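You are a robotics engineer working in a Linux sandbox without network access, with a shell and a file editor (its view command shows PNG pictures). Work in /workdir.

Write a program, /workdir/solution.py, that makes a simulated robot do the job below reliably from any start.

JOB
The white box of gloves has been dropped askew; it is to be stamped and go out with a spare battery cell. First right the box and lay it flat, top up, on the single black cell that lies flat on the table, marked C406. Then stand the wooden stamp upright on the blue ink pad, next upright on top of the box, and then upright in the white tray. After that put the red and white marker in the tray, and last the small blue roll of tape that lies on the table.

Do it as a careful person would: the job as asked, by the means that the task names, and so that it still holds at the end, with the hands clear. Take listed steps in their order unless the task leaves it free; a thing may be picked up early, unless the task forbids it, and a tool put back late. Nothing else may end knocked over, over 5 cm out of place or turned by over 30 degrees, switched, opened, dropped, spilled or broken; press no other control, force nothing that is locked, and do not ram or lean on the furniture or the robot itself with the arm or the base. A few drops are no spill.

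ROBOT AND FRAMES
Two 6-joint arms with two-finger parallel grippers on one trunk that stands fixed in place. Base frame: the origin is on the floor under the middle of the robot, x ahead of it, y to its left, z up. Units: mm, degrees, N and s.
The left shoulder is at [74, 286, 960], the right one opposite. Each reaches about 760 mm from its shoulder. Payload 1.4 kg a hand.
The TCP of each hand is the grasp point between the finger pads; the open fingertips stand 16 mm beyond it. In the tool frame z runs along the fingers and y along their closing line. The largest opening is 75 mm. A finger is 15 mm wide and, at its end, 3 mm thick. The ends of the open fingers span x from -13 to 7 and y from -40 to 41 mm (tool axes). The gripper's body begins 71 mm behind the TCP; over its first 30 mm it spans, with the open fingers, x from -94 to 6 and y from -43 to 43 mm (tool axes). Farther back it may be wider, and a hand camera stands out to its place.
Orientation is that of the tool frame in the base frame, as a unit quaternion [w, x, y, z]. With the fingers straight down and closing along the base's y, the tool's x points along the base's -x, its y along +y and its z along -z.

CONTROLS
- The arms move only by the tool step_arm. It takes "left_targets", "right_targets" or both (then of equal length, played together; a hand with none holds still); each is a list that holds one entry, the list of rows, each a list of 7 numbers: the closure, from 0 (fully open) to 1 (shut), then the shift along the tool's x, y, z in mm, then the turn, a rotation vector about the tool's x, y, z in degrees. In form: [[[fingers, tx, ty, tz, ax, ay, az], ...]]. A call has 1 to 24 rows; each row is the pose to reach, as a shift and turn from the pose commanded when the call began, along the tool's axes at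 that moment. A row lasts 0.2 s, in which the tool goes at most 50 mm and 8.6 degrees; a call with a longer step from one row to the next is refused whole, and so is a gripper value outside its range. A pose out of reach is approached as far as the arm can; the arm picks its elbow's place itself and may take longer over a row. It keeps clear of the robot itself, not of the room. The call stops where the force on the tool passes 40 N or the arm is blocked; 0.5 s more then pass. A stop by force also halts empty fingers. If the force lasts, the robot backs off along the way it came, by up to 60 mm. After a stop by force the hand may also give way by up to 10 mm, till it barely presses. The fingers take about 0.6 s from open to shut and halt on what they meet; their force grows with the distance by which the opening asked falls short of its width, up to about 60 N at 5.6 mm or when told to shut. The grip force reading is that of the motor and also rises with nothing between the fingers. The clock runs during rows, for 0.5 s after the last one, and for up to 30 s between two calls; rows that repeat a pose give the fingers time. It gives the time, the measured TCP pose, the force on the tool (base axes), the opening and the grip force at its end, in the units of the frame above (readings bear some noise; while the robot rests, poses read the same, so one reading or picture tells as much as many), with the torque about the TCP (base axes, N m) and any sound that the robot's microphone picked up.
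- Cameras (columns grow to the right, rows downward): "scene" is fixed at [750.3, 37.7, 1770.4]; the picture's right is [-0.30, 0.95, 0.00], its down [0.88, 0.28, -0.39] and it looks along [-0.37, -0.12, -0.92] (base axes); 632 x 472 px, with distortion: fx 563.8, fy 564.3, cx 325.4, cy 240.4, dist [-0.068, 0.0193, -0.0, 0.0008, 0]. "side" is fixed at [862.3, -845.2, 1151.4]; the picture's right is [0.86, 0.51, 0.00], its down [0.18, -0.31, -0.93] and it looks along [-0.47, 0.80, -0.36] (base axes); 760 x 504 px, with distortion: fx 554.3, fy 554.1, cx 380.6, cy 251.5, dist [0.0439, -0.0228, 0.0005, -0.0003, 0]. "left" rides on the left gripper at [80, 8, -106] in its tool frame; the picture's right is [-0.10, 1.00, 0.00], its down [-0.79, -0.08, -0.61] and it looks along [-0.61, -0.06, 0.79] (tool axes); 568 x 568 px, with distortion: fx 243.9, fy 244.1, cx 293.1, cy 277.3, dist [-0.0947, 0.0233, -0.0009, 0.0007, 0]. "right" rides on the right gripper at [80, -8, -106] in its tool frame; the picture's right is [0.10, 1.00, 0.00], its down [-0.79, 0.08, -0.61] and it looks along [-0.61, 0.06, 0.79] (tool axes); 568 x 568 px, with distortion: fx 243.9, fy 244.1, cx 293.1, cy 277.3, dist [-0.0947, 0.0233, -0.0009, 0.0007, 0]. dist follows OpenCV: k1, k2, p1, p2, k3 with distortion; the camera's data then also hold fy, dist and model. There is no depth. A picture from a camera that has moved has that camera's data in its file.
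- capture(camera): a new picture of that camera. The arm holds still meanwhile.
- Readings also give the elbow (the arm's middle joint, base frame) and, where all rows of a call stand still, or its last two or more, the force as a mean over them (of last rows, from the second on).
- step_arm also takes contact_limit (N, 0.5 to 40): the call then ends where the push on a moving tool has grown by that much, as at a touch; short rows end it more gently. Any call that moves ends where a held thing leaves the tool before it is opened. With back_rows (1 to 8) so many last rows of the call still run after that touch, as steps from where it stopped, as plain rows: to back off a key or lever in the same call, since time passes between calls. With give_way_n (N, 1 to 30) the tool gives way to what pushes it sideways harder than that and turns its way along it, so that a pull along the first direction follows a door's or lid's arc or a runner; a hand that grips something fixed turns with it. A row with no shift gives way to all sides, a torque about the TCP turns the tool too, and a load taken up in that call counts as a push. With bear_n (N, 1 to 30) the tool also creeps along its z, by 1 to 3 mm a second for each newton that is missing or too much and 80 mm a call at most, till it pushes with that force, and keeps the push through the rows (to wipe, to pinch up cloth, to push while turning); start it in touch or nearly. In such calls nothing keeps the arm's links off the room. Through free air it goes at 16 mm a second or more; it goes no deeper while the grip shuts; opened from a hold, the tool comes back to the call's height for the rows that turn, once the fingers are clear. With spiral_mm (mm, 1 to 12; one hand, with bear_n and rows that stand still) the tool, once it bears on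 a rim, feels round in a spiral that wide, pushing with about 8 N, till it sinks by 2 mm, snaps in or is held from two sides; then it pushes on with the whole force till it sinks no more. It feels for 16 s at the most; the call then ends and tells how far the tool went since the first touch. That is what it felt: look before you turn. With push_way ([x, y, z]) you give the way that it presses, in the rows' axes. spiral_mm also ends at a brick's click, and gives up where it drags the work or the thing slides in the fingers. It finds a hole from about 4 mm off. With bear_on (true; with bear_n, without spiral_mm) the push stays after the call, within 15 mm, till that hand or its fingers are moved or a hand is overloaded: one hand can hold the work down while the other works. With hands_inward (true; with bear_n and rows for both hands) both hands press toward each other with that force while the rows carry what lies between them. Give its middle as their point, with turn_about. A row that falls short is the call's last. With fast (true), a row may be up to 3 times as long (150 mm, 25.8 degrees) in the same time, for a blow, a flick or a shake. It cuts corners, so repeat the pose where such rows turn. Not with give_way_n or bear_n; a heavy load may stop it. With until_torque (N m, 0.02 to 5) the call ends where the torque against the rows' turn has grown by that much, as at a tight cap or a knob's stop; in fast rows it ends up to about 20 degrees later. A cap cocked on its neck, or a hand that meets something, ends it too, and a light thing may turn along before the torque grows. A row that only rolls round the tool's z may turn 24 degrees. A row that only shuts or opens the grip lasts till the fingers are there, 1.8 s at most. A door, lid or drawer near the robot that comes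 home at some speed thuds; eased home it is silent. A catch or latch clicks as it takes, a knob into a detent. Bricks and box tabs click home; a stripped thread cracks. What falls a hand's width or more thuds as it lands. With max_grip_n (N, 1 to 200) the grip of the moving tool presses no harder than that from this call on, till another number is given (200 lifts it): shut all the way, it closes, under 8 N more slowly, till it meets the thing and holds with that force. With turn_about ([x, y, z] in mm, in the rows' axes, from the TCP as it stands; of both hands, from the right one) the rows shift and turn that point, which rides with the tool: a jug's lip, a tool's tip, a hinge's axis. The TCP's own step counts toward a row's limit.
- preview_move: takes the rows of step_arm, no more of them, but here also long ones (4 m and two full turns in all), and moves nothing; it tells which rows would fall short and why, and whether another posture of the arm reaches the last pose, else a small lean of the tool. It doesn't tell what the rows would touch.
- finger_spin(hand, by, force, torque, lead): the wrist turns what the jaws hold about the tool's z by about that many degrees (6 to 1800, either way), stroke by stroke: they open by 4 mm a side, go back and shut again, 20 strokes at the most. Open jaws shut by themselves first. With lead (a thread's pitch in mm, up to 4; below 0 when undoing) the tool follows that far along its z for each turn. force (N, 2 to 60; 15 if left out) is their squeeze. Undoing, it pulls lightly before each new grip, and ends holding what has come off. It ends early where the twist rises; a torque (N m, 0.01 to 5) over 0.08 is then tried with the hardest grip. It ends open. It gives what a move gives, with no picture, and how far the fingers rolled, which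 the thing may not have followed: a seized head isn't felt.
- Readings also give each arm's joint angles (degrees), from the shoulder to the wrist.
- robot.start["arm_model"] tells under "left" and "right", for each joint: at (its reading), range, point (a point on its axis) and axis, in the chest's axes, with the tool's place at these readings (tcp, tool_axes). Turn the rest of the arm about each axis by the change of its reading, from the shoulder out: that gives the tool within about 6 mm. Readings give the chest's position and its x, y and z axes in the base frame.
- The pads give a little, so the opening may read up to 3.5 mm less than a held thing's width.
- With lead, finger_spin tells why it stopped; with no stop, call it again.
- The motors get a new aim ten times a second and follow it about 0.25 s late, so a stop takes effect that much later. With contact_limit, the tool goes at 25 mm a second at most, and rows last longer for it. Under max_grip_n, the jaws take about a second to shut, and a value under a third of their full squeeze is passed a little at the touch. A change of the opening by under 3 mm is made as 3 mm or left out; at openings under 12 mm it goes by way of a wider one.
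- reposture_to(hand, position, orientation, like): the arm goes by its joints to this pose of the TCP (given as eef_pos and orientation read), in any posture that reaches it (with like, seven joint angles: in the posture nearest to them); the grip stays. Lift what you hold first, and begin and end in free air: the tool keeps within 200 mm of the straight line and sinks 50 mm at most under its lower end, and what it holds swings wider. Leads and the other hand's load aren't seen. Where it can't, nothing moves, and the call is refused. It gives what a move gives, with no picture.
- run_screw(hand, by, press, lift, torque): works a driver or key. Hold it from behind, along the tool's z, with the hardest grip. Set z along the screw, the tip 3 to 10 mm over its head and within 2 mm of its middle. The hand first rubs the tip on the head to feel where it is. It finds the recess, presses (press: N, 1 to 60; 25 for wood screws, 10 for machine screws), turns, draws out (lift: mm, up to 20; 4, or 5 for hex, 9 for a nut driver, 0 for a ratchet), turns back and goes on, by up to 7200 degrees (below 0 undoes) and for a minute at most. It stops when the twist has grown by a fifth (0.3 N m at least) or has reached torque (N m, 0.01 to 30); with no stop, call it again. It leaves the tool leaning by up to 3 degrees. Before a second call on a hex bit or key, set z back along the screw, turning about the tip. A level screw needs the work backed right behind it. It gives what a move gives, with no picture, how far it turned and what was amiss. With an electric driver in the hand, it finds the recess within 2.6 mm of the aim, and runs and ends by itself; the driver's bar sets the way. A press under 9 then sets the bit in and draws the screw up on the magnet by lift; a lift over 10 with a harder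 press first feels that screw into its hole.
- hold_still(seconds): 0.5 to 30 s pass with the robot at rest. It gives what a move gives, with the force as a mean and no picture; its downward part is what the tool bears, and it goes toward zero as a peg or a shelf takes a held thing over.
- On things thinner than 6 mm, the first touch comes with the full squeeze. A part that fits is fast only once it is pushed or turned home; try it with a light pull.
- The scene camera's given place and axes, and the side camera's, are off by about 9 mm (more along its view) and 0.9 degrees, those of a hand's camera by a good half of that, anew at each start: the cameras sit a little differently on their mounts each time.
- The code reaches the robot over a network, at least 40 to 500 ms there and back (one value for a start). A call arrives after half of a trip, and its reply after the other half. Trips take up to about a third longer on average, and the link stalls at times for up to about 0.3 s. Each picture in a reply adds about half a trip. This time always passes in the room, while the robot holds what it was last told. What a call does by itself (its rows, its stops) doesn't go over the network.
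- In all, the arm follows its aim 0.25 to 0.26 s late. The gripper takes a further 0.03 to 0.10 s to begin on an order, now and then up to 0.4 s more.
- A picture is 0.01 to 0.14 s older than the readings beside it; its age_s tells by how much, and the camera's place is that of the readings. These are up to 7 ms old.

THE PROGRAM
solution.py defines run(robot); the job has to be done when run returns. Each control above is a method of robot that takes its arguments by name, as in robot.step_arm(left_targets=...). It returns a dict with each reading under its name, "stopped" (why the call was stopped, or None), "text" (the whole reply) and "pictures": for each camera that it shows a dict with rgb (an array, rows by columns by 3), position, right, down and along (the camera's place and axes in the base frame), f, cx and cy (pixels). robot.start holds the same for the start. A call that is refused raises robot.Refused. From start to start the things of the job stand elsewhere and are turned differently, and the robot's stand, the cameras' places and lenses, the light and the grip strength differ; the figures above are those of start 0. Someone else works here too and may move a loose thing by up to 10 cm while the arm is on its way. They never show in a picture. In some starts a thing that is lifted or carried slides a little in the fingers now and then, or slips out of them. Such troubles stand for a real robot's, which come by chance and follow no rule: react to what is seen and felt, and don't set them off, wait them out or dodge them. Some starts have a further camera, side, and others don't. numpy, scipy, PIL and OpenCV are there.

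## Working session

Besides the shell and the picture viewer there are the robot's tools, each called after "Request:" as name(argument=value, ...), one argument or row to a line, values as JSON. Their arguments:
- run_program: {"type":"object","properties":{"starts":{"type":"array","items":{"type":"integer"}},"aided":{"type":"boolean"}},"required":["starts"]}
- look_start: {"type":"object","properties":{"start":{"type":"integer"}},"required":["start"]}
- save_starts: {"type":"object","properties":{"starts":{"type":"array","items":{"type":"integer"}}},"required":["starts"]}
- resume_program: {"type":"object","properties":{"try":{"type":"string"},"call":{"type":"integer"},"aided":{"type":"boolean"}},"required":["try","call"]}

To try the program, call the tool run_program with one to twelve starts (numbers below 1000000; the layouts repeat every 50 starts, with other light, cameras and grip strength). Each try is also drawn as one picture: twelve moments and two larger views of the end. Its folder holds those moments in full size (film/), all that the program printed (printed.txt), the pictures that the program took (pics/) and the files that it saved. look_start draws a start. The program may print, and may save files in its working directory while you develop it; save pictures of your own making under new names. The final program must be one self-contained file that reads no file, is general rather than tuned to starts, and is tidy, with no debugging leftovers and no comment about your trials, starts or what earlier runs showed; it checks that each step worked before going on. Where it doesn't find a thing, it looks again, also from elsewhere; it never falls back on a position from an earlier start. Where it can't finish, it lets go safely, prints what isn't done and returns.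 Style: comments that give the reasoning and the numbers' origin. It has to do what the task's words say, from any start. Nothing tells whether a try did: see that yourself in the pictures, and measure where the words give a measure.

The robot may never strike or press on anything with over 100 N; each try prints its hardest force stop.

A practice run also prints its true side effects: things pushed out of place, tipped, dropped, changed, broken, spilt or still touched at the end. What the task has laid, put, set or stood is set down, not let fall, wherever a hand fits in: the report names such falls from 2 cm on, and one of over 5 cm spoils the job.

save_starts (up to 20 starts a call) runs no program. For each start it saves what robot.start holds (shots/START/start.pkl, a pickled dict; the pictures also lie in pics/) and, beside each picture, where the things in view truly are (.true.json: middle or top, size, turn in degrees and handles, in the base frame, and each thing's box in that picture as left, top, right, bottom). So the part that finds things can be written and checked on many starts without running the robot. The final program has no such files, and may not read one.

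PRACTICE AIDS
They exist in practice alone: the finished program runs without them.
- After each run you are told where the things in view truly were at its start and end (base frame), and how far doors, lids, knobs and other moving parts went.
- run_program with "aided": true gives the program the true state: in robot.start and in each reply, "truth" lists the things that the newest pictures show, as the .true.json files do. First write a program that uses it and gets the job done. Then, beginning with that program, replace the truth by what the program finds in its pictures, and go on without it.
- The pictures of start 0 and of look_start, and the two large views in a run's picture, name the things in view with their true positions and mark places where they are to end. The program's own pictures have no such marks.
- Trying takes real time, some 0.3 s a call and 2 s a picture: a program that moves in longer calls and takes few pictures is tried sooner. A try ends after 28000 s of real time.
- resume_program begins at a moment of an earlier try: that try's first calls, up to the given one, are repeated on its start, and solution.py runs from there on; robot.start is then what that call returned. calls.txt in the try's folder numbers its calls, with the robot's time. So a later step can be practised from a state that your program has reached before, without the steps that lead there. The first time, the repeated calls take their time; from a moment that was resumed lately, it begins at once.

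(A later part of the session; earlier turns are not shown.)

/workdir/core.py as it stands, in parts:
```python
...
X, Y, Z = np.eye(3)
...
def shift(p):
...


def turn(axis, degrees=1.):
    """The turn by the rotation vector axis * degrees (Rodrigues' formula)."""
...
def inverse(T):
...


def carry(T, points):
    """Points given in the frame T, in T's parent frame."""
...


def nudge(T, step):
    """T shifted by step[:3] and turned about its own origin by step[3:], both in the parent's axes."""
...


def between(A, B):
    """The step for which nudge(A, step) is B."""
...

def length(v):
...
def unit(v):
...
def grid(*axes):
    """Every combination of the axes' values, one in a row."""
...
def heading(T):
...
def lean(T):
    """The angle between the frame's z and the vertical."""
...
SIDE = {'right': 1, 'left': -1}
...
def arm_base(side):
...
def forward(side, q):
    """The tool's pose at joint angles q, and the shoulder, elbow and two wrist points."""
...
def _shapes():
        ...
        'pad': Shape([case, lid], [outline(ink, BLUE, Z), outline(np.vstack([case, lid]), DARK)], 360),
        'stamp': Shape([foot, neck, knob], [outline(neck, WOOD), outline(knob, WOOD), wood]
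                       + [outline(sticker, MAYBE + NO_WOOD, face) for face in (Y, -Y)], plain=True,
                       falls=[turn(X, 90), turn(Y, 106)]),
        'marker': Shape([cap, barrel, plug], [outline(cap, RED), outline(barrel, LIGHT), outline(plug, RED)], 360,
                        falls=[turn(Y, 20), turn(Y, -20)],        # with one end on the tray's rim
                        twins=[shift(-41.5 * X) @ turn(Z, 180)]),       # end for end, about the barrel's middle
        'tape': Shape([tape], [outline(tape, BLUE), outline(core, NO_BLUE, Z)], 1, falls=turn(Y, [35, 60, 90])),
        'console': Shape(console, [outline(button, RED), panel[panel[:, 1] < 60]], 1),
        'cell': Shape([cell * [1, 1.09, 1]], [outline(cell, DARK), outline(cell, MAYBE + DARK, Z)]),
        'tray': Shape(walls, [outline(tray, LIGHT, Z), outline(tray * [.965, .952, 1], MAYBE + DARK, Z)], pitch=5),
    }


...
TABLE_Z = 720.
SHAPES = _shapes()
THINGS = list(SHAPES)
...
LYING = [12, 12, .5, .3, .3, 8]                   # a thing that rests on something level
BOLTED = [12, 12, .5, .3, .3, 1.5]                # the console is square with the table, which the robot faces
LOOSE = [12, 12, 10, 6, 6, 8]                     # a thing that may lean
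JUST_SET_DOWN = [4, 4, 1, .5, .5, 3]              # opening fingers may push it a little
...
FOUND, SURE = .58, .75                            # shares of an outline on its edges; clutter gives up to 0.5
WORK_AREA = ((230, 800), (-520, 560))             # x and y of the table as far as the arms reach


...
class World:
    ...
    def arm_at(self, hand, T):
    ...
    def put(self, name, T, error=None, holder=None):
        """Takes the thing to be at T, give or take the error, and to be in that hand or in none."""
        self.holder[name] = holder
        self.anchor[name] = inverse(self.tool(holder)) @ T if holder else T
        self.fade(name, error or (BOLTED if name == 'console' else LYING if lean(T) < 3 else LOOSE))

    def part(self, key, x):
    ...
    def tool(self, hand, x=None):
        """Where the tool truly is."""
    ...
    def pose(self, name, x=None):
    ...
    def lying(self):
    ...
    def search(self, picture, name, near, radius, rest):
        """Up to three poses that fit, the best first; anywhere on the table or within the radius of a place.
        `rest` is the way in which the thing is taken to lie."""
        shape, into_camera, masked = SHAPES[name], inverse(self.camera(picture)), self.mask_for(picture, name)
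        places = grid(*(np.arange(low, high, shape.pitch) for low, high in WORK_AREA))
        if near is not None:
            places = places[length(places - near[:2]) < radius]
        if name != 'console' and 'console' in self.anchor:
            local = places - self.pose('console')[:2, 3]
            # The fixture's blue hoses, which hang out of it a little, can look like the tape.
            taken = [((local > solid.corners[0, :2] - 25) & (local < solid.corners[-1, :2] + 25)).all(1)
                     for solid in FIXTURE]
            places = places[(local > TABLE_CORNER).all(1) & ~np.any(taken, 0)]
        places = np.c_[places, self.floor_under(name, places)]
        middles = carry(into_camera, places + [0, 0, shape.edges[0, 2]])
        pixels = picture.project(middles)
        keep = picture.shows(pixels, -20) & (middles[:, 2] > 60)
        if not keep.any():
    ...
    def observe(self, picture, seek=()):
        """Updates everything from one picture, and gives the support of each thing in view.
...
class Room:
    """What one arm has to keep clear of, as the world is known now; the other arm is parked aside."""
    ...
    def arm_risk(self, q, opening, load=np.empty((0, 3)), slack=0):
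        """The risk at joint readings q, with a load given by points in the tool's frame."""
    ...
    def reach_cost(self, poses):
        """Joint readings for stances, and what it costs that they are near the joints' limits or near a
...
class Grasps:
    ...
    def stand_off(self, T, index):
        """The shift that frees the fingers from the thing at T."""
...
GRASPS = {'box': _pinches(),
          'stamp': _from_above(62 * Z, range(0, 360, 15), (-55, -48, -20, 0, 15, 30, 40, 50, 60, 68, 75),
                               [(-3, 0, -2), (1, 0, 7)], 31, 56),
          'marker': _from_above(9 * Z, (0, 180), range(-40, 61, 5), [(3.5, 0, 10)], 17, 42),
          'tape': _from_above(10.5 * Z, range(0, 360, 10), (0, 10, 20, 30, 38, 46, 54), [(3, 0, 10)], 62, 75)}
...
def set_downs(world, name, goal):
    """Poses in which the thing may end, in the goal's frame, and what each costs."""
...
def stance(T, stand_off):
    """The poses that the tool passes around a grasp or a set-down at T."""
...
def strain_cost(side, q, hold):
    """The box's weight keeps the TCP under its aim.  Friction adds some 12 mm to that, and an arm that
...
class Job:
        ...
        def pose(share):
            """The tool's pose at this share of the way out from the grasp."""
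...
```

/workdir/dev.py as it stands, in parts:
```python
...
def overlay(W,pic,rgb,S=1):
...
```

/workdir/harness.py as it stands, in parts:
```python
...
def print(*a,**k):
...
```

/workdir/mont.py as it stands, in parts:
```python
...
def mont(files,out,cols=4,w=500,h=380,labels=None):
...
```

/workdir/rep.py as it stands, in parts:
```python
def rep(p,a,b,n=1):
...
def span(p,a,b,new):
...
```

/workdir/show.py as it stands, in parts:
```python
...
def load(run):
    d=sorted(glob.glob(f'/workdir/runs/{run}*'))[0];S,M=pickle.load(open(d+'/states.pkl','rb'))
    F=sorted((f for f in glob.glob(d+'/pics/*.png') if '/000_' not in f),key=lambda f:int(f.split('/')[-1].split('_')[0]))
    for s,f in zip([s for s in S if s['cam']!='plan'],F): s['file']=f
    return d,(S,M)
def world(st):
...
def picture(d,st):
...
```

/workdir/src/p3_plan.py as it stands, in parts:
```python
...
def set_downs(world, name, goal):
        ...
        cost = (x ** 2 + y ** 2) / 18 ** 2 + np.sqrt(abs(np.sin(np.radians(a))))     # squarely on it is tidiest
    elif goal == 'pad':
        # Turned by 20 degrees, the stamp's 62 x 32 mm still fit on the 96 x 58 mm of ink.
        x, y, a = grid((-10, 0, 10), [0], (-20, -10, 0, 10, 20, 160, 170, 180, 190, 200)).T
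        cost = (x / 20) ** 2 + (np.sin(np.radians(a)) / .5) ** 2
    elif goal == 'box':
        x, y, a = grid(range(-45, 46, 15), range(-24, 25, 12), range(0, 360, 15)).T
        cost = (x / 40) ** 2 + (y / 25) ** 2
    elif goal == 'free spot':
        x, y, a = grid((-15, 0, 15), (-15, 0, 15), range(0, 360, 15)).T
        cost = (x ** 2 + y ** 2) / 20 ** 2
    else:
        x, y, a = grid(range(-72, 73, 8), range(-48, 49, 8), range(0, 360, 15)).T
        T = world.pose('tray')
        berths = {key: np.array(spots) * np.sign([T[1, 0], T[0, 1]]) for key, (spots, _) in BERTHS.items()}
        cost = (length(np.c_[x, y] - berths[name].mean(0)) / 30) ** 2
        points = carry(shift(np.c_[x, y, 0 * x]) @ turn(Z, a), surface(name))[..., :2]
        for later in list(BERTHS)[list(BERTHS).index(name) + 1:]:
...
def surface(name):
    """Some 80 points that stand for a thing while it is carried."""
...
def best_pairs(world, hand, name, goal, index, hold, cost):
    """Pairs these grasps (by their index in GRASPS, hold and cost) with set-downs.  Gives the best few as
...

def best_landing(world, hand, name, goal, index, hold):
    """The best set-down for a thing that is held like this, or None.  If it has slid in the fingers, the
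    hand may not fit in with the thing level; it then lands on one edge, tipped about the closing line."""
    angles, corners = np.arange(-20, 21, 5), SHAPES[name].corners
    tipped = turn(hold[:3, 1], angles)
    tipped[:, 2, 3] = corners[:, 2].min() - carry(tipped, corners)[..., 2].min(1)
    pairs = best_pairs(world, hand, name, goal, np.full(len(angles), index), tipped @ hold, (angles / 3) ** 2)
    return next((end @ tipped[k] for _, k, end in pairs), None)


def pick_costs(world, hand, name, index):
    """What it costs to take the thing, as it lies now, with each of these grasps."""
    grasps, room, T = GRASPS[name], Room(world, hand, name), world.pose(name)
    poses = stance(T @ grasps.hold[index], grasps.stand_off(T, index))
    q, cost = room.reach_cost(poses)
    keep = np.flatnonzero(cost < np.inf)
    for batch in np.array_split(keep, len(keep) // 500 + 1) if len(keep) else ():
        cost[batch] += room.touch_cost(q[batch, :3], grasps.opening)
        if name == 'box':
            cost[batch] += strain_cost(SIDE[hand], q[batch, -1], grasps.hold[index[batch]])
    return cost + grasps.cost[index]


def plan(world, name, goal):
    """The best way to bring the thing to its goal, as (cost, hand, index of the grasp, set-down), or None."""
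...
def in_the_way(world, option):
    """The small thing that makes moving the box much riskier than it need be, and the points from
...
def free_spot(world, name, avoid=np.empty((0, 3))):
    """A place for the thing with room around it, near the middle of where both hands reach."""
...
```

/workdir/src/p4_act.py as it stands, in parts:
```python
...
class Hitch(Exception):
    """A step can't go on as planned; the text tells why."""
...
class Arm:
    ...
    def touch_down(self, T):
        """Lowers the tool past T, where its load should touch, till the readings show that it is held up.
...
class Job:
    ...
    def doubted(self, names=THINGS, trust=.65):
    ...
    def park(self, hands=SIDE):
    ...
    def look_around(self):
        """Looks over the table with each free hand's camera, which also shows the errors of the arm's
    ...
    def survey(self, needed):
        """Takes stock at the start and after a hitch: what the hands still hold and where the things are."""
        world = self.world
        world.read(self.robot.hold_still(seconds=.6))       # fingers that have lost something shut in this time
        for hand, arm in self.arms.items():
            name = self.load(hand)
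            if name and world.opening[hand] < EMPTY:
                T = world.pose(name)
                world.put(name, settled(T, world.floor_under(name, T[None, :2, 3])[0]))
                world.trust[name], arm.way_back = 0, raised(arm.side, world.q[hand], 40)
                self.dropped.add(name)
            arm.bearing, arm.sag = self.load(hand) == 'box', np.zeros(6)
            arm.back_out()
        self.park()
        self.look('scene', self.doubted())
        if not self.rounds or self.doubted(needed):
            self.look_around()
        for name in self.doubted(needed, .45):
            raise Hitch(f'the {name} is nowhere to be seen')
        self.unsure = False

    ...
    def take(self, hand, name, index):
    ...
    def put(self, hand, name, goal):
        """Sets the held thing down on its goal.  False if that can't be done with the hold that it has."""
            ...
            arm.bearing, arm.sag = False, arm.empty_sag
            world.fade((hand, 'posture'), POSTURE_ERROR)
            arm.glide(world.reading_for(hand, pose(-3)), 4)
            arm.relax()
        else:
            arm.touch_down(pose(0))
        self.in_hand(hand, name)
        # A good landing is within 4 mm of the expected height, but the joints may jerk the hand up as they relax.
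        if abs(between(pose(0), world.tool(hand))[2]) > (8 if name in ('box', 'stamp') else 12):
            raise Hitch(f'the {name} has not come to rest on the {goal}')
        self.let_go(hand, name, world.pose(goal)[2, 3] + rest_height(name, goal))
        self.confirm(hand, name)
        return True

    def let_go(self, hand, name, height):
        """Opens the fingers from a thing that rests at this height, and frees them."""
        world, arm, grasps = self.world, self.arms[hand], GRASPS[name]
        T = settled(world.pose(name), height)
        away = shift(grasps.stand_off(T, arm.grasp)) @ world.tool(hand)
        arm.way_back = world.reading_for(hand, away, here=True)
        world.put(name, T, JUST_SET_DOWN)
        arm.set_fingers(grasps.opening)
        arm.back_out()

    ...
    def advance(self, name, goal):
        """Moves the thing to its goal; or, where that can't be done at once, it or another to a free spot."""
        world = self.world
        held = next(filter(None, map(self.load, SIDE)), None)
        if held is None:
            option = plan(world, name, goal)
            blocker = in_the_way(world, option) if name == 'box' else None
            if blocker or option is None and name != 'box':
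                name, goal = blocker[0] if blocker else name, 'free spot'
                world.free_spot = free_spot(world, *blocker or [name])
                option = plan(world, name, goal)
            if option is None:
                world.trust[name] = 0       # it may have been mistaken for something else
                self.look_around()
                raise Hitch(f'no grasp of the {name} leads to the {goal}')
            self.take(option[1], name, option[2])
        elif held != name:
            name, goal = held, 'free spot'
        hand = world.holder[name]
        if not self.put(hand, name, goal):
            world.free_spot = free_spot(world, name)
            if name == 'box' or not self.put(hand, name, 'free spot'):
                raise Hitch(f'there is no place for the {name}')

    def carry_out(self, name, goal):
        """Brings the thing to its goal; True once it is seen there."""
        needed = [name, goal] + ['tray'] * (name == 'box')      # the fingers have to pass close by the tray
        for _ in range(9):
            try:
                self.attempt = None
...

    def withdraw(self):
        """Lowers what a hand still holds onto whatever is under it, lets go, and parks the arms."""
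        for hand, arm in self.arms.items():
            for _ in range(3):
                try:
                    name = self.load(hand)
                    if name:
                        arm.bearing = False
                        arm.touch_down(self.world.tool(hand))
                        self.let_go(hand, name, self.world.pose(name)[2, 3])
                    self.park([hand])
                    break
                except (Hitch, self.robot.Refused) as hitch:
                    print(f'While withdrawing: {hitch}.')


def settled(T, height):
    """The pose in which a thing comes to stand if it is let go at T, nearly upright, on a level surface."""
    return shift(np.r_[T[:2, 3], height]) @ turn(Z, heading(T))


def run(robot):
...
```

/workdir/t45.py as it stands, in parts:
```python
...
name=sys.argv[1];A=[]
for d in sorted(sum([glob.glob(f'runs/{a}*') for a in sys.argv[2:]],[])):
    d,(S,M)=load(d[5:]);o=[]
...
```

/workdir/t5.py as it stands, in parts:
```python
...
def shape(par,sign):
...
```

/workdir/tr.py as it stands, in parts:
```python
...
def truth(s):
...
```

View /workdir/runs/038_start2041/film.png

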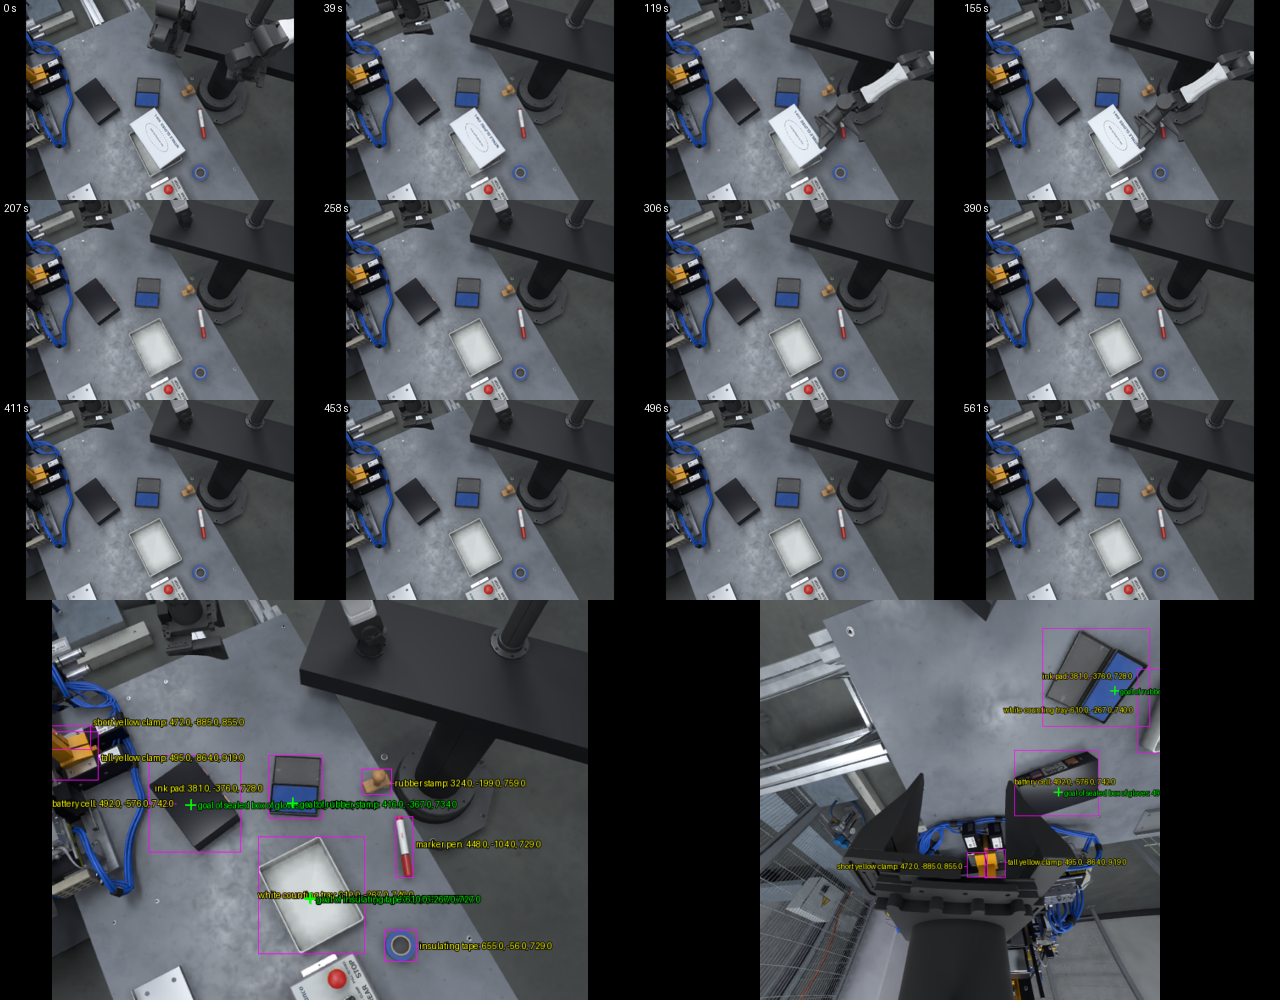

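```bash
cd /workdir; export OMP_NUM_THREADS=1 OPENBLAS_NUM_THREADS=1; cat > t50.py <<'E'
from show import *
P={}
for s in tr.S:
    T=tr.truth(s)
    if abs(T['tray']['yaw']+90)>1: print(s,'tray yaw',T['tray']['yaw'],T.get('stop'))
    for k,v in T.items(): P.setdefault(k,[]).append(np.r_[v['p'][:2],min(length(v['p'][:2]-arm_base(sd)[:2]) for sd in(1,-1))])
for k,v in P.items(): print(k,len(v),np.min(v,0),np.max(v,0))
d,(S,M)=load('038_start2034')
st=[s for s in S if s['n']==46][0];W=world(st);g=GRASPS['box'];k=525;hand='right'
for hold,lab in((g.hold[k],'planned'),(inverse(W.pose('box'))@W.tool(hand),'seen')):
    print(lab,between(g.hold[k],hold))
    local,c=set_downs(W,'box','cell');ends=W.pose('cell')@local;R=Room(W,hand,'box',True)
    q,e=R.reach_cost(stance(ends@hold,g.stand_off(ends,np.full(len(ends),k))));ok=np.flatnonzero(e<np.inf)
    risk=R.arm_risk(q[ok].reshape(-1,6),75,slack=1.5).reshape(-1,4);o=np.argsort(risk.max(1))[:4]
    print(len(ok),'reachable');
    for i in o:
        j=ok[i];print(local[j][:2,3],heading(local[j]).round(),risk[i],e[j].round(1),strain_cost(1,q[j,-1],hold).round(1),q[j,0])
    full=R.obstacles
    for ob,n in zip(full,[n for n in W.lying()]):
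        R.obstacles=[ob];print(n,R.arm_risk(q[ok[o[0]]],75,slack=1.5),end=' ')
    print()
E
python t50.py
```

```text
41 tray yaw -135.0 None
box 50 [ 431.  -266.   421.4] [656.  196.  643.9]
cell 50 [ 492.  -576.   482.8] [745.  -58.  694.3]
stamp 50 [ 260.  -271.   277.5] [531.  142.  526.8]
ink 50 [ 284.  -452.   246.4] [548.  -24.  491.9]
marker 50 [ 271.  -107.   249.6] [501.  288.  473.7]
tray 50 [ 452.  -267.   433.4] [677.  216.  655.5]
tape 50 [290.  -57.  261.7] [655.  475.  642.7]
pad 50 [ 292.  -458.   261.4] [526.  -17.  466.1]
stop 35 [551.  318.  491.3] [651.  419.  602.9]
planned [0. 0. 0. 0. 0. 0.]
330 reachable
[-30.  -6.] -20.0 [0.6 0.1 0.  0. ] 2.1 0.0 [ -26.4   64.8  118.6  -76.3   12.  -102.6]
[-30. -12.] -20.0 [0.8 0.1 0.  0. ] 1.2 0.0 [ -26.    65.2  117.2  -75.8   12.4 -102.1]
[-30. -24.] -20.0 [0.9 0.  0.  0. ] 0.7 0.0 [ -25.2   65.9  114.4  -74.6   13.2 -101.2]
[-30. -18.] -20.0 [1. 0. 0. 0.] 0.8 0.0 [ -25.6   65.5  115.8  -75.2   12.8 -101.6]
pad [0.3 0.  0.  0. ] stamp [0. 0. 0. 0.] marker [0. 0. 0. 0.] tape [0. 0. 0. 0.] console [0. 0. 0. 0.] cell [0.3 0.  0.  0. ] tray [0. 0. 0. 0.] 
seen [-2.7 -1.2  0.  -1.3 -3.  -3.7]
96 reachable
[  6. -30.] -10.0 [13.7  1.3  0.1  0. ] 1.9 0.0 [-22.5  73.3 103.9 -86.1   9.2 -87. ]
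[30. 18.] -110.0 [28.7  6.8  5.5  0.1] 2.0 0.0 [ 40.3  76.9  90.8 -77.5 172.  -89.8]
[30. 12.] -110.0 [34.5  9.6  5.8  0.1] 1.8 0.0 [ 39.8  77.4  89.3 -76.3 171.6 -89.7]
[24. 24.] -110.0 [34.7 11.8  7.2  0.1] 2.0 0.0 [ 40.2  76.1  93.5 -79.4 171.9 -89.8]
pad [0.3 0.1 0.1 0. ] stamp [0.1 0.1 0.1 0. ] marker [0.1 0.1 0.1 0. ] tape [0.1 0.1 0.1 0. ] console [0.1 0.1 0.1 0. ] cell [13.5  1.3  0.1  0. ] tray [0.1 0.1 0.1 0. ] 
```

```bash
cd /workdir; export OMP_NUM_THREADS=1 OPENBLAS_NUM_THREADS=1; cat > t51.py <<'E'
from show import *
import re
for d in sorted(sum([glob.glob(f'runs/{a}*') for a in sys.argv[1:]],[])):
    try: S,M=pickle.load(open(d+'/states.pkl','rb'))
    except Exception: continue
    L=[s for s in S if s['cam']!='plan'];o=[];first=None
    for s in S:
        W=world(s);h=W.holder.get('box')
        if h:
            hold=inverse(W.anchor['box'])@inverse(nudge(np.eye(4),W.part('box',None)))
            if first is None: first=hold
            b=between(first,hold);o.append('%.1f'%length(b[3:5]));last=b;q=W.q[h]
        elif first is not None: break
    if o: print(d[5:].replace('_start',':').ljust(11),' '.join(o[:9]),'| dz %.1f yaw %.1f'%(last[2],last[5]),'q5 %.0f'%q[4])
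E
python t51.py 034 038 036
```

```text
034:15025   0.0 1.1 1.1 1.0 1.1 1.1 | dz -0.3 yaw 0.6 q5 25
034:20016   0.0 0.4 0.2 0.2 0.2 0.4 | dz -0.2 yaw -1.4 q5 21
034:300026  0.0 1.2 1.3 1.9 1.9 2.0 2.0 | dz 0.4 yaw -3.1 q5 29
034:34020   0.0 4.0 4.0 4.0 3.9 3.9 | dz -1.2 yaw -2.0 q5 30
034:4128    0.0 0.2 0.2 0.4 0.4 0.4 | dz -0.3 yaw 0.7 q5 18
034:501018  0.0 0.4 0.4 0.1 0.1 0.1 | dz -0.1 yaw -1.1 q5 16
034:57029   0.0 4.7 4.7 4.8 4.9 4.9 5.0 | dz -1.0 yaw -5.7 q5 15
034:640023  0.0 1.3 1.3 1.3 1.4 1.5 | dz -0.5 yaw -0.0 q5 33
034:77719   0.0 0.7 0.3 0.3 0.4 0.4 | dz 0.3 yaw 1.8 q5 31
034:860031  0.0 5.8 5.9 6.3 6.5 6.6 6.6 | dz -1.2 yaw -9.4 q5 14
034:8821    0.0 0.1 0.1 0.1 0.1 0.1 | dz -0.2 yaw 0.8 q5 14
034:91022   0.0 0.2 0.3 0.5 0.4 0.4 | dz -0.2 yaw -0.4 q5 27
036:42      0.0 2.5 2.5 2.8 3.0 3.2 | dz -0.5 yaw -1.6 q5 154
036:49      0.0 1.3 1.2 2.0 1.9 1.8 | dz 0.4 yaw 0.4 q5 29
038:2000    0.0 0.7 0.6 1.4 1.5 1.5 | dz 0.8 yaw 0.4 q5 23
038:2004    0.0 1.1 1.1 1.6 1.5 1.3 | dz 0.5 yaw -0.3 q5 36
038:2022    0.0 0.9 0.9 0.9 0.9 1.0 | dz -0.4 yaw 0.1 q5 16
038:2026    0.0 0.9 0.9 0.9 0.9 0.9 | dz 0.3 yaw -0.1 q5 27
038:2030    0.0 0.4 0.3 0.1 0.3 0.5 | dz 0.5 yaw 0.1 q5 19
038:2032    0.0 2.4 2.3 2.6 2.6 2.5 2.5 2.5 2.5 | dz 0.9 yaw -1.6 q5 25
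038:2034    0.0 1.3 1.6 3.2 3.2 3.4 3.4 3.4 3.4 | dz -0.3 yaw -3.6 q5 12
038:2038    0.0 0.3 0.4 0.4 0.4 0.4 0.5 | dz -0.5 yaw -0.6 q5 31
038:2041    0.0 0.5 0.5 0.8 0.8 1.0 1.0 5.8 5.9 | dz -1.0 yaw -7.3 q5 126
038:42      0.0 1.7 1.6 1.9 1.9 1.8 | dz 0.6 yaw 0.2 q5 22
```

```bash
cd /workdir; export OMP_NUM_THREADS=1 OPENBLAS_NUM_THREADS=1; cat > t52.py <<'E'
from show import *
ims=[];lab=[]
for run in sys.argv[1:]:
    d,(S,M)=load(run);L=[s for s in S if s['cam']!='plan'];i=[k for k,s in enumerate(L) if world(s).holder.get('box')][0];print(run)
    for j in range(i-1,i+7):
        s=L[j];W=world(L[j+1]);h=[c for c in SIDE if W.holder.get('box')==c]
        if j+1<len(L) and s['cam'] in SIDE:
            V=world(s);pic,rgb=picture(d,s);V.observe(pic);W=V
            if j in(i-1,i): ims.append(overlay(W,pic,rgb));lab.append(f'{run} {s["n"]}')
        t=s['truth'].get('box');print('  ',s['n'],s['cam'][0],'true',t and (t[0],t[1],t[2]),'est',carry(W.pose('box'),33*Z[None])[0],round(float((heading(W.pose('box'))+180)%180-180),1),round(float(lean(W.pose('box'))),1),'sup %.2f'%s['sup'].get('box',0),'w',W.opening[L[i]['cam']])
mont(ims,'v/a.png',4,430,430,lab)
E
python t52.py 034_start860031 034_start57029 | sed 's/array//'
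```

```text
034_start860031
   35 r true (([548.,  81., 793.]), -83.0, 0) est [533.3  84.4 792.9] -82.7 0.1 sup 0.93 w 75.0
   38 r true (([539.,  85., 837.]), -76.0, 6) est [525.1  89.2 838.3] -75.8 5.2 sup 0.92 w 64.8
   42 s true (([ 639., -266.,  858.]), -100.0, 1) est [ 625.5 -264.4  856.1] -100.1 0.2 sup 0.96 w 64.5
   43 r true (([ 639., -266.,  858.]), -100.0, 1) est [ 626.9 -265.9  859.4] -100.5 1.0 sup 0.84 w 64.5
   44 r true (([ 639., -266.,  858.]), -100.0, 1) est [ 627.  -265.7  859.2] -100.5 0.8 sup 0.85 w 64.5
   46 r true (([ 648., -272.,  843.]), -101.0, 1) est [ 636.6 -270.7  844. ] -102.0 0.1 sup 0.92 w 64.5
   48 r true (([ 648., -274.,  820.]), -102.0, 1) est [ 635.4 -273.3  822. ] -102.4 1.3 sup 0.94 w 64.5
   52 r true (([ 646., -273.,  798.]), -100.0, 0) est [ 631.9 -274.9  799.7] -101.9 1.7 sup 0.94 w 64.5
034_start57029
   34 r true (([549.,  34., 793.]), -83.0, 0) est [557.   40.1 793.3] -82.1 0.2 sup 0.98 w 74.9
   37 r true (([543.,  38., 838.]), -78.0, 5) est [551.9  45.6 838.9] -77.2 5.2 sup 0.97 w 64.8
   40 s true (([ 632., -286.,  857.]), -114.0, 1) est [ 644.9 -281.   856.7] -113.4 2.0 sup 0.95 w 64.8
   41 r true (([ 632., -286.,  856.]), -114.0, 1) est [ 645.6 -280.8  857.6] -113.2 1.5 sup 0.97 w 64.8
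   42 r true (([ 632., -286.,  856.]), -114.0, 1) est [ 645.6 -280.6  857.4] -113.1 1.3 sup 0.97 w 64.8
   44 r true (([ 628., -285.,  842.]), -115.0, 0) est [ 644.2 -279.5  842.7] -113.6 0.5 sup 0.99 w 64.8
   46 r true (([ 628., -286.,  821.]), -115.0, 0) est [ 646.4 -279.8  820.4] -113.8 0.2 sup 0.99 w 64.8
   51 r true (([ 628., -288.,  798.]), -114.0, 0) est [ 649.1 -281.5  795.9] -113.8 0.8 sup 0.99 w 64.8
```

View /workdir/v/a.png

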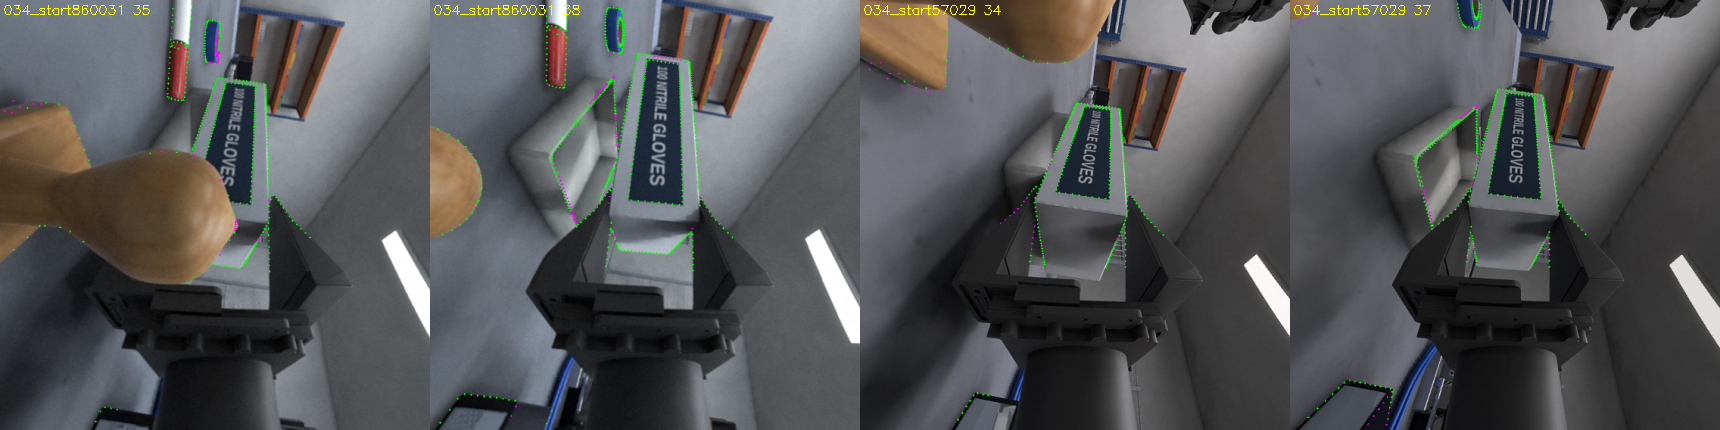

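```bash
cd /workdir; export OMP_NUM_THREADS=1 OPENBLAS_NUM_THREADS=1; cp -r src src_v6; python - <<'E'
from rep import *
# --- perception for any stand
rep(1,"panel[panel[:, 1] < 60]], 1),","panel[panel[:, 1] < 60]], 360),")
rep(2,"""BOLTED = [12, 12, .5, .3, .3, 1.5]                # the console is square with the table, which the robot faces
""","")
rep(2,"error or (BOLTED if name == 'console' else LYING if lean(T) < 3 else LOOSE)","error or (LYING if lean(T) < 3 else LOOSE)")
rep(2,"""WORK_AREA = ((230, 800), (-520, 560))             # x and y of the table as far as the arms reach
""","""REACH = 760                                       # from either arm's foot, as the brief has it
""")
rep(2,"""        places = grid(*(np.arange(low, high, shape.pitch) for low, high in WORK_AREA))
        if near is not None:
            places = places[length(places - near[:2]) < radius]
        if name != 'console' and 'console' in self.anchor:
            local = places - self.pose('console')[:2, 3]
""","""        places = np.mgrid[200:60 + REACH:shape.pitch, -300 - REACH:300 + REACH:shape.pitch].reshape(2, -1).T
        places = places[length(abs(places) - arm_base(-1)[:2]) < REACH]       # in front of the robot's shelf
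        if near is not None:
            places = places[length(places - near[:2]) < radius]
        if name != 'console' and 'console' in self.anchor:
            local = (places - self.pose('console')[:2, 3]) @ self.pose('console')[:2, :2]
""")
# --- landings
rep(3,"""    elif goal == 'free spot':
""","""    elif name == 'box':
        # Back on the tray, it lies safely if the rim under it reaches 20 mm past its middle on every side.
        spots = grid(range(-60, 61, 12), range(-60, 61, 12), range(0, 360, 10))
        rim = carry(inverse(shift(spots * [1, 1, 0]) @ turn(Z, spots[:, 2])), surface('tray'))[..., :2]
        rim *= (abs(rim) < (102, 56)).all(-1, keepdims=True)
        x, y, a = spots[(rim @ turn(Z, range(0, 360, 20))[:, :2, 0].T).max(1).min(1) > 20].T
        cost = (x ** 2 + y ** 2) / 40 ** 2
    elif goal == 'free spot':
""")
span(3,"def best_landing(","def pick_costs(",'''def best_landing(world, hand, name, goal, index, hold):
    """The best set-down for a thing that is held like this, or None.  If it has slid or drooped in the fingers,
    the hand may not fit in with the thing level; it then lands on one edge."""
    if name == 'box':       # it droops about the pads, and its support presses it level again
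        droop = between(hold, GRASPS[name].hold[index]) * [0, 0, 0, 1, 1, 0]
        angles = np.linspace(0, length(droop), 3)
        tipped = nudge(hold, angles[:, None] * unit(droop)) @ inverse(hold)
    else:       # it pivots about the closing line, and rights itself when it is let go
        angles, corners = np.arange(-20, 21, 5), SHAPES[name].corners
        tipped = turn(hold[:3, 1], angles)
        tipped[:, 2, 3] = corners[:, 2].min() - carry(tipped, corners)[..., 2].min(1)
    pairs = best_pairs(world, hand, name, goal, np.full(len(angles), index), tipped @ hold, (angles / 2.5) ** 2)
    return next((end @ tipped[k] for _, k, end in pairs), None)


''')
rep(4,"""        if abs(between(pose(0), world.tool(hand))[2]) > (8 if name in ('box', 'stamp') else 12):
            raise Hitch""","""        above = between(pose(0), world.tool(hand))[2]
        if abs(above) > (8 if name in ('box', 'stamp') else 12):
            if above < -20:     # there is nothing under it
                world.trust[goal] = 0
            raise Hitch""")
rep(4,"""        for name in self.doubted(needed, .45):
            raise Hitch(f'the {name} is nowhere""","""        for name in self.doubted(needed, .45):
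            self.put_aside()        # that clears the view and frees the hands for looking around
            raise Hitch(f'the {name} is nowhere""")
rep(4,"""    def let_go(self, hand, name, height):""",'''    def put_aside(self):
        """Sets what a hand holds on a free spot; the box on the tray, where a finger gets under it again."""
        for hand in filter(self.load, SIDE):
            name = self.load(hand)
            self.world.free_spot = free_spot(self.world, name)
            if not self.put(hand, name, 'tray' if name == 'box' else 'free spot'):
                raise Hitch(f'there is no place for the {name}')

    def let_go(self, hand, name, height):''')
span(4,"        held = next(filter(None, map(self.load, SIDE)), None)","    def carry_out(",'''        if not world.holder[name]:
            self.put_aside()
            option = plan(world, name, goal)
            blocker = in_the_way(world, option) if name == 'box' else None
            if blocker or option is None and name != 'box':
                name, goal = blocker[0] if blocker else name, 'free spot'
                world.free_spot = free_spot(world, *blocker or [name])
                option = plan(world, name, goal)
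            if option is None:
                world.trust[name] = 0       # it may have been mistaken for something else
                self.look_around()
                raise Hitch(f'no grasp of the {name} leads to the {goal}')
            self.take(option[1], name, option[2])
        if not self.put(world.holder[name], name, goal):
            self.put_aside()
            raise Hitch(f'the {name} could not be set on the {goal} as it was held')

''')
span(4,"    def withdraw(self):","def settled(",'''    def withdraw(self):
        """Puts aside what a hand still holds, and parks the arms.  If that fails twice, the thing is
        lowered where it is, and let go once something bears it."""
        for attempt in range(5):
            try:
                if attempt < 2:
                    self.put_aside()
                for hand in filter(self.load, SIDE):
                    name, arm = self.load(hand), self.arms[hand]
                    arm.bearing = False
                    arm.touch_down(self.world.tool(hand))
                    if self.world.pose(name)[2, 3] < TABLE_Z - 20:
                        raise Hitch(f'there is no table under the {name}')
                    self.let_go(hand, name, self.world.pose(name)[2, 3])
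                self.park()
                return
            except (Hitch, self.robot.Refused) as hitch:
                print(f'While withdrawing: {hitch}.')


''')
E
cat rep.py; ./mk.sh; sed -n '/def withdraw/,$p' src/p4_act.py; grep -n "def best_landing" -A3 src/p3_plan.py; grep -n "def pick_costs" src/p3_plan.py; grep -n "def carry_out" src/p4_act.py
```

```text
def rep(p,a,b,n=1):
    p={1:'src/p1_geo.py',2:'src/p2_see.py',3:'src/p3_plan.py',4:'src/p4_act.py'}.get(p,p)
    s=open(p).read();assert s.count(a)>=1,(p,a);assert n!=1 or s.count(a)==1,(p,a,s.count(a));open(p,'w').write(s.replace(a,b))
def span(p,a,b,new):
    p={1:'src/p1_geo.py',2:'src/p2_see.py',3:'src/p3_plan.py',4:'src/p4_act.py'}.get(p,p)
    s=open(p).read();i=s.index(a);j=s.index(b,i) if b else len(s);open(p,'w').write(s[:i]+new+s[j:])
    def withdraw(self):
        """Puts aside what a hand still holds, and parks the arms.  If that fails twice, the thing is
        lowered where it is, and let go once something bears it."""
        for attempt in range(5):
            try:
                if attempt < 2:
                    self.put_aside()
                for hand in filter(self.load, SIDE):
                    name, arm = self.load(hand), self.arms[hand]
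                    arm.bearing = False
                    arm.touch_down(self.world.tool(hand))
                    if self.world.pose(name)[2, 3] < TABLE_Z - 20:
                        raise Hitch(f'there is no table under the {name}')
                    self.let_go(hand, name, self.world.pose(name)[2, 3])
                self.park()
                return
            except (Hitch, self.robot.Refused) as hitch:
                print(f'While withdrawing: {hitch}.')


def settled(T, height):
    """The pose in which a thing comes to stand if it is let go at T, nearly upright, on a level surface."""
    return shift(np.r_[T[:2, 3], height]) @ turn(Z, heading(T))


def run(robot):
    job = Job(robot)
    # After the steps, the table is surveyed again, and each thing's last step is repeated if it no longer holds.
    last_steps = list(dict(STEPS).items())
    for done, step in enumerate(STEPS + last_steps):
        job.unsure |= done == len(STEPS)
        # The box has to lie on the cell before any later step begins.
        if not (job.carry_out(*STEPS[0]) and job.carry_out(*step)):
            for name, goal in STEPS[done:] or [step]:
                print(f'Not done: the {name} on the {goal}.')
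            break
    job.withdraw()
266:def best_landing(world, hand, name, goal, index, hold):
267-    """The best set-down for a thing that is held like this, or None.  If it has slid or drooped in the fingers,
268-    the hand may not fit in with the thing level; it then lands on one edge."""
269-    if name == 'box':       # it droops about the pads, and its support presses it level again
281:def pick_costs(world, hand, name, index):
352:    def carry_out(self, name, goal):
```

```bash
cd /workdir; export OMP_NUM_THREADS=1 OPENBLAS_NUM_THREADS=1; cat > t53.py <<'E'
# replay of the opening survey of logged runs with the present code
from show import *
Z0={'box':33,'cell':22,'stamp':39,'pad':14,'marker':9,'tray':20,'tape':9,'console':71}
for run in sys.argv[1:]:
  for d in sorted(glob.glob(f'runs/{run}*')):
    d,(S,M)=load(d[5:]);L=[]
    for s in S:
        if s['cam']=='plan':break
        L.append(s)
    W=world(L[0]);t=time.process_time();TT={};hs=[]
    for s in L:
        V=world(s);W.opening=V.opening
        for h in SIDE: W.arm_at(h,forward(SIDE[h],V.q[h])[0])
        pic,rgb=picture(d,s);W.observe(pic,[k for k in THINGS if W.trust[k]<.65]);TT.update(s['truth'])
        hs.append('%.1f'%heading(W.pose('console')) if 'console' in W.anchor else '-')
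    e={n:carry(W.pose(n),np.array([[0,0,Z0[n]]]))[0]-TT[n][0] for n in W.anchor if n in TT};m=np.median(list(e.values()),0)
    print(d.split('/')[-1].replace('_start',':').ljust(11),'%.0fs'%(time.process_time()-t),'con',' '.join(hs[::3]),'| tray %.1f'%((heading(W.pose('tray'))-TT['tray'][1]+90)%180-90),
      ' '.join(f'{n[:3]}{100*W.trust[n]:.0f}'+(f'!{length(e[n]-m):.0f}' if n in e and length(e[n]-m)>8 else '') for n in THINGS if W.trust[n]<.8 or n in e and length(e[n]-m)>8),flush=True)
E
python -c "import dev"; (python t53.py 038 036 > o1.txt 2>&1 &) ; sleep 2; timeout 560 python t53.py 034 031 > o2.txt 2>&1; cat o1.txt o2.txt
```

```text
038:2000    9s con -0.7 -0.8 -0.3 | tray -0.1 
038:2004    9s con 0.1 0.5 0.5 | tray 0.5 
038:2022    8s con 0.3 0.4 0.3 | tray 0.8 
038:2026    7s con -0.9 -0.5 -0.4 | tray -0.4 
038:2030    8s con 0.9 0.3 0.2 | tray 0.5 
038:2032    8s con -0.4 -1.2 -0.4 | tray -0.0 
038:2034    7s con -3.4 -2.5 -1.3 | tray -0.0 
038:2038    7s con - 1.8 1.8 | tray 0.9 con77!12
038:2041    7s con -45.7 -45.1 -45.2 | tray -0.3 sta81!753
038:42      7s con -0.1 -0.2 -0.4 | tray -0.4 
036:42      7s con -0.1 -0.1 -0.4 | tray -0.4 
036:49      7s con 0.3 0.3 -0.2 | tray 0.0 
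034:15025   8s con 0.1 0.4 0.4 | tray 0.4 
034:20016   9s con - 0.3 -0.3 | tray 0.1 con81!9
034:300026  8s con 0.2 0.2 -0.2 | tray -0.1 
034:34020   7s con 0.4 0.2 0.2 | tray 0.3 
034:4128    7s con 0.4 0.5 0.1 | tray 0.1 
034:501018  8s con 0.3 0.2 -0.4 | tray -0.4 
034:57029   7s con 1.6 1.2 0.8 | tray 1.1 
034:640023  7s con -0.6 -0.1 -0.1 | tray -0.1 
034:77719   7s con 0.6 0.8 0.5 | tray 0.7 
034:860031  7s con 0.1 0.8 0.1 | tray 0.2 
034:8821    7s con 0.0 0.0 -0.1 | tray -0.1 
034:91022   7s con -0.6 -0.7 -0.4 | tray -0.1 
031:123456  7s con 0.6 0.8 0.4 | tray 0.7 
031:250059  7s con -0.2 -0.1 -0.2 | tray -0.2 cel74!1044
031:31400   7s con -0.7 -0.7 -0.1 | tray 0.1 
031:3314    7s con 0.2 -0.3 -0.2 | tray 0.3 cel75
031:45665   8s con 0.8 0.7 0.7 | tray 0.8 
031:48203   9s con -0.2 0.0 -0.2 | tray 0.2 con84!9
031:660404  7s con 0.7 0.9 0.5 | tray 0.5 
031:7008    8s con 1.7 0.9 -0.0 | tray 0.4 
031:72851   7s con - -0.2 -0.1 | tray 0.1 con81!9
031:88807   7s con -0.1 0.1 0.0 | tray 0.4 
031:9152    7s con 0.4 0.4 0.2 | tray 0.6 
031:999910  7s con 0.9 1.3 1.0 | tray 0.7 cel98!9
```

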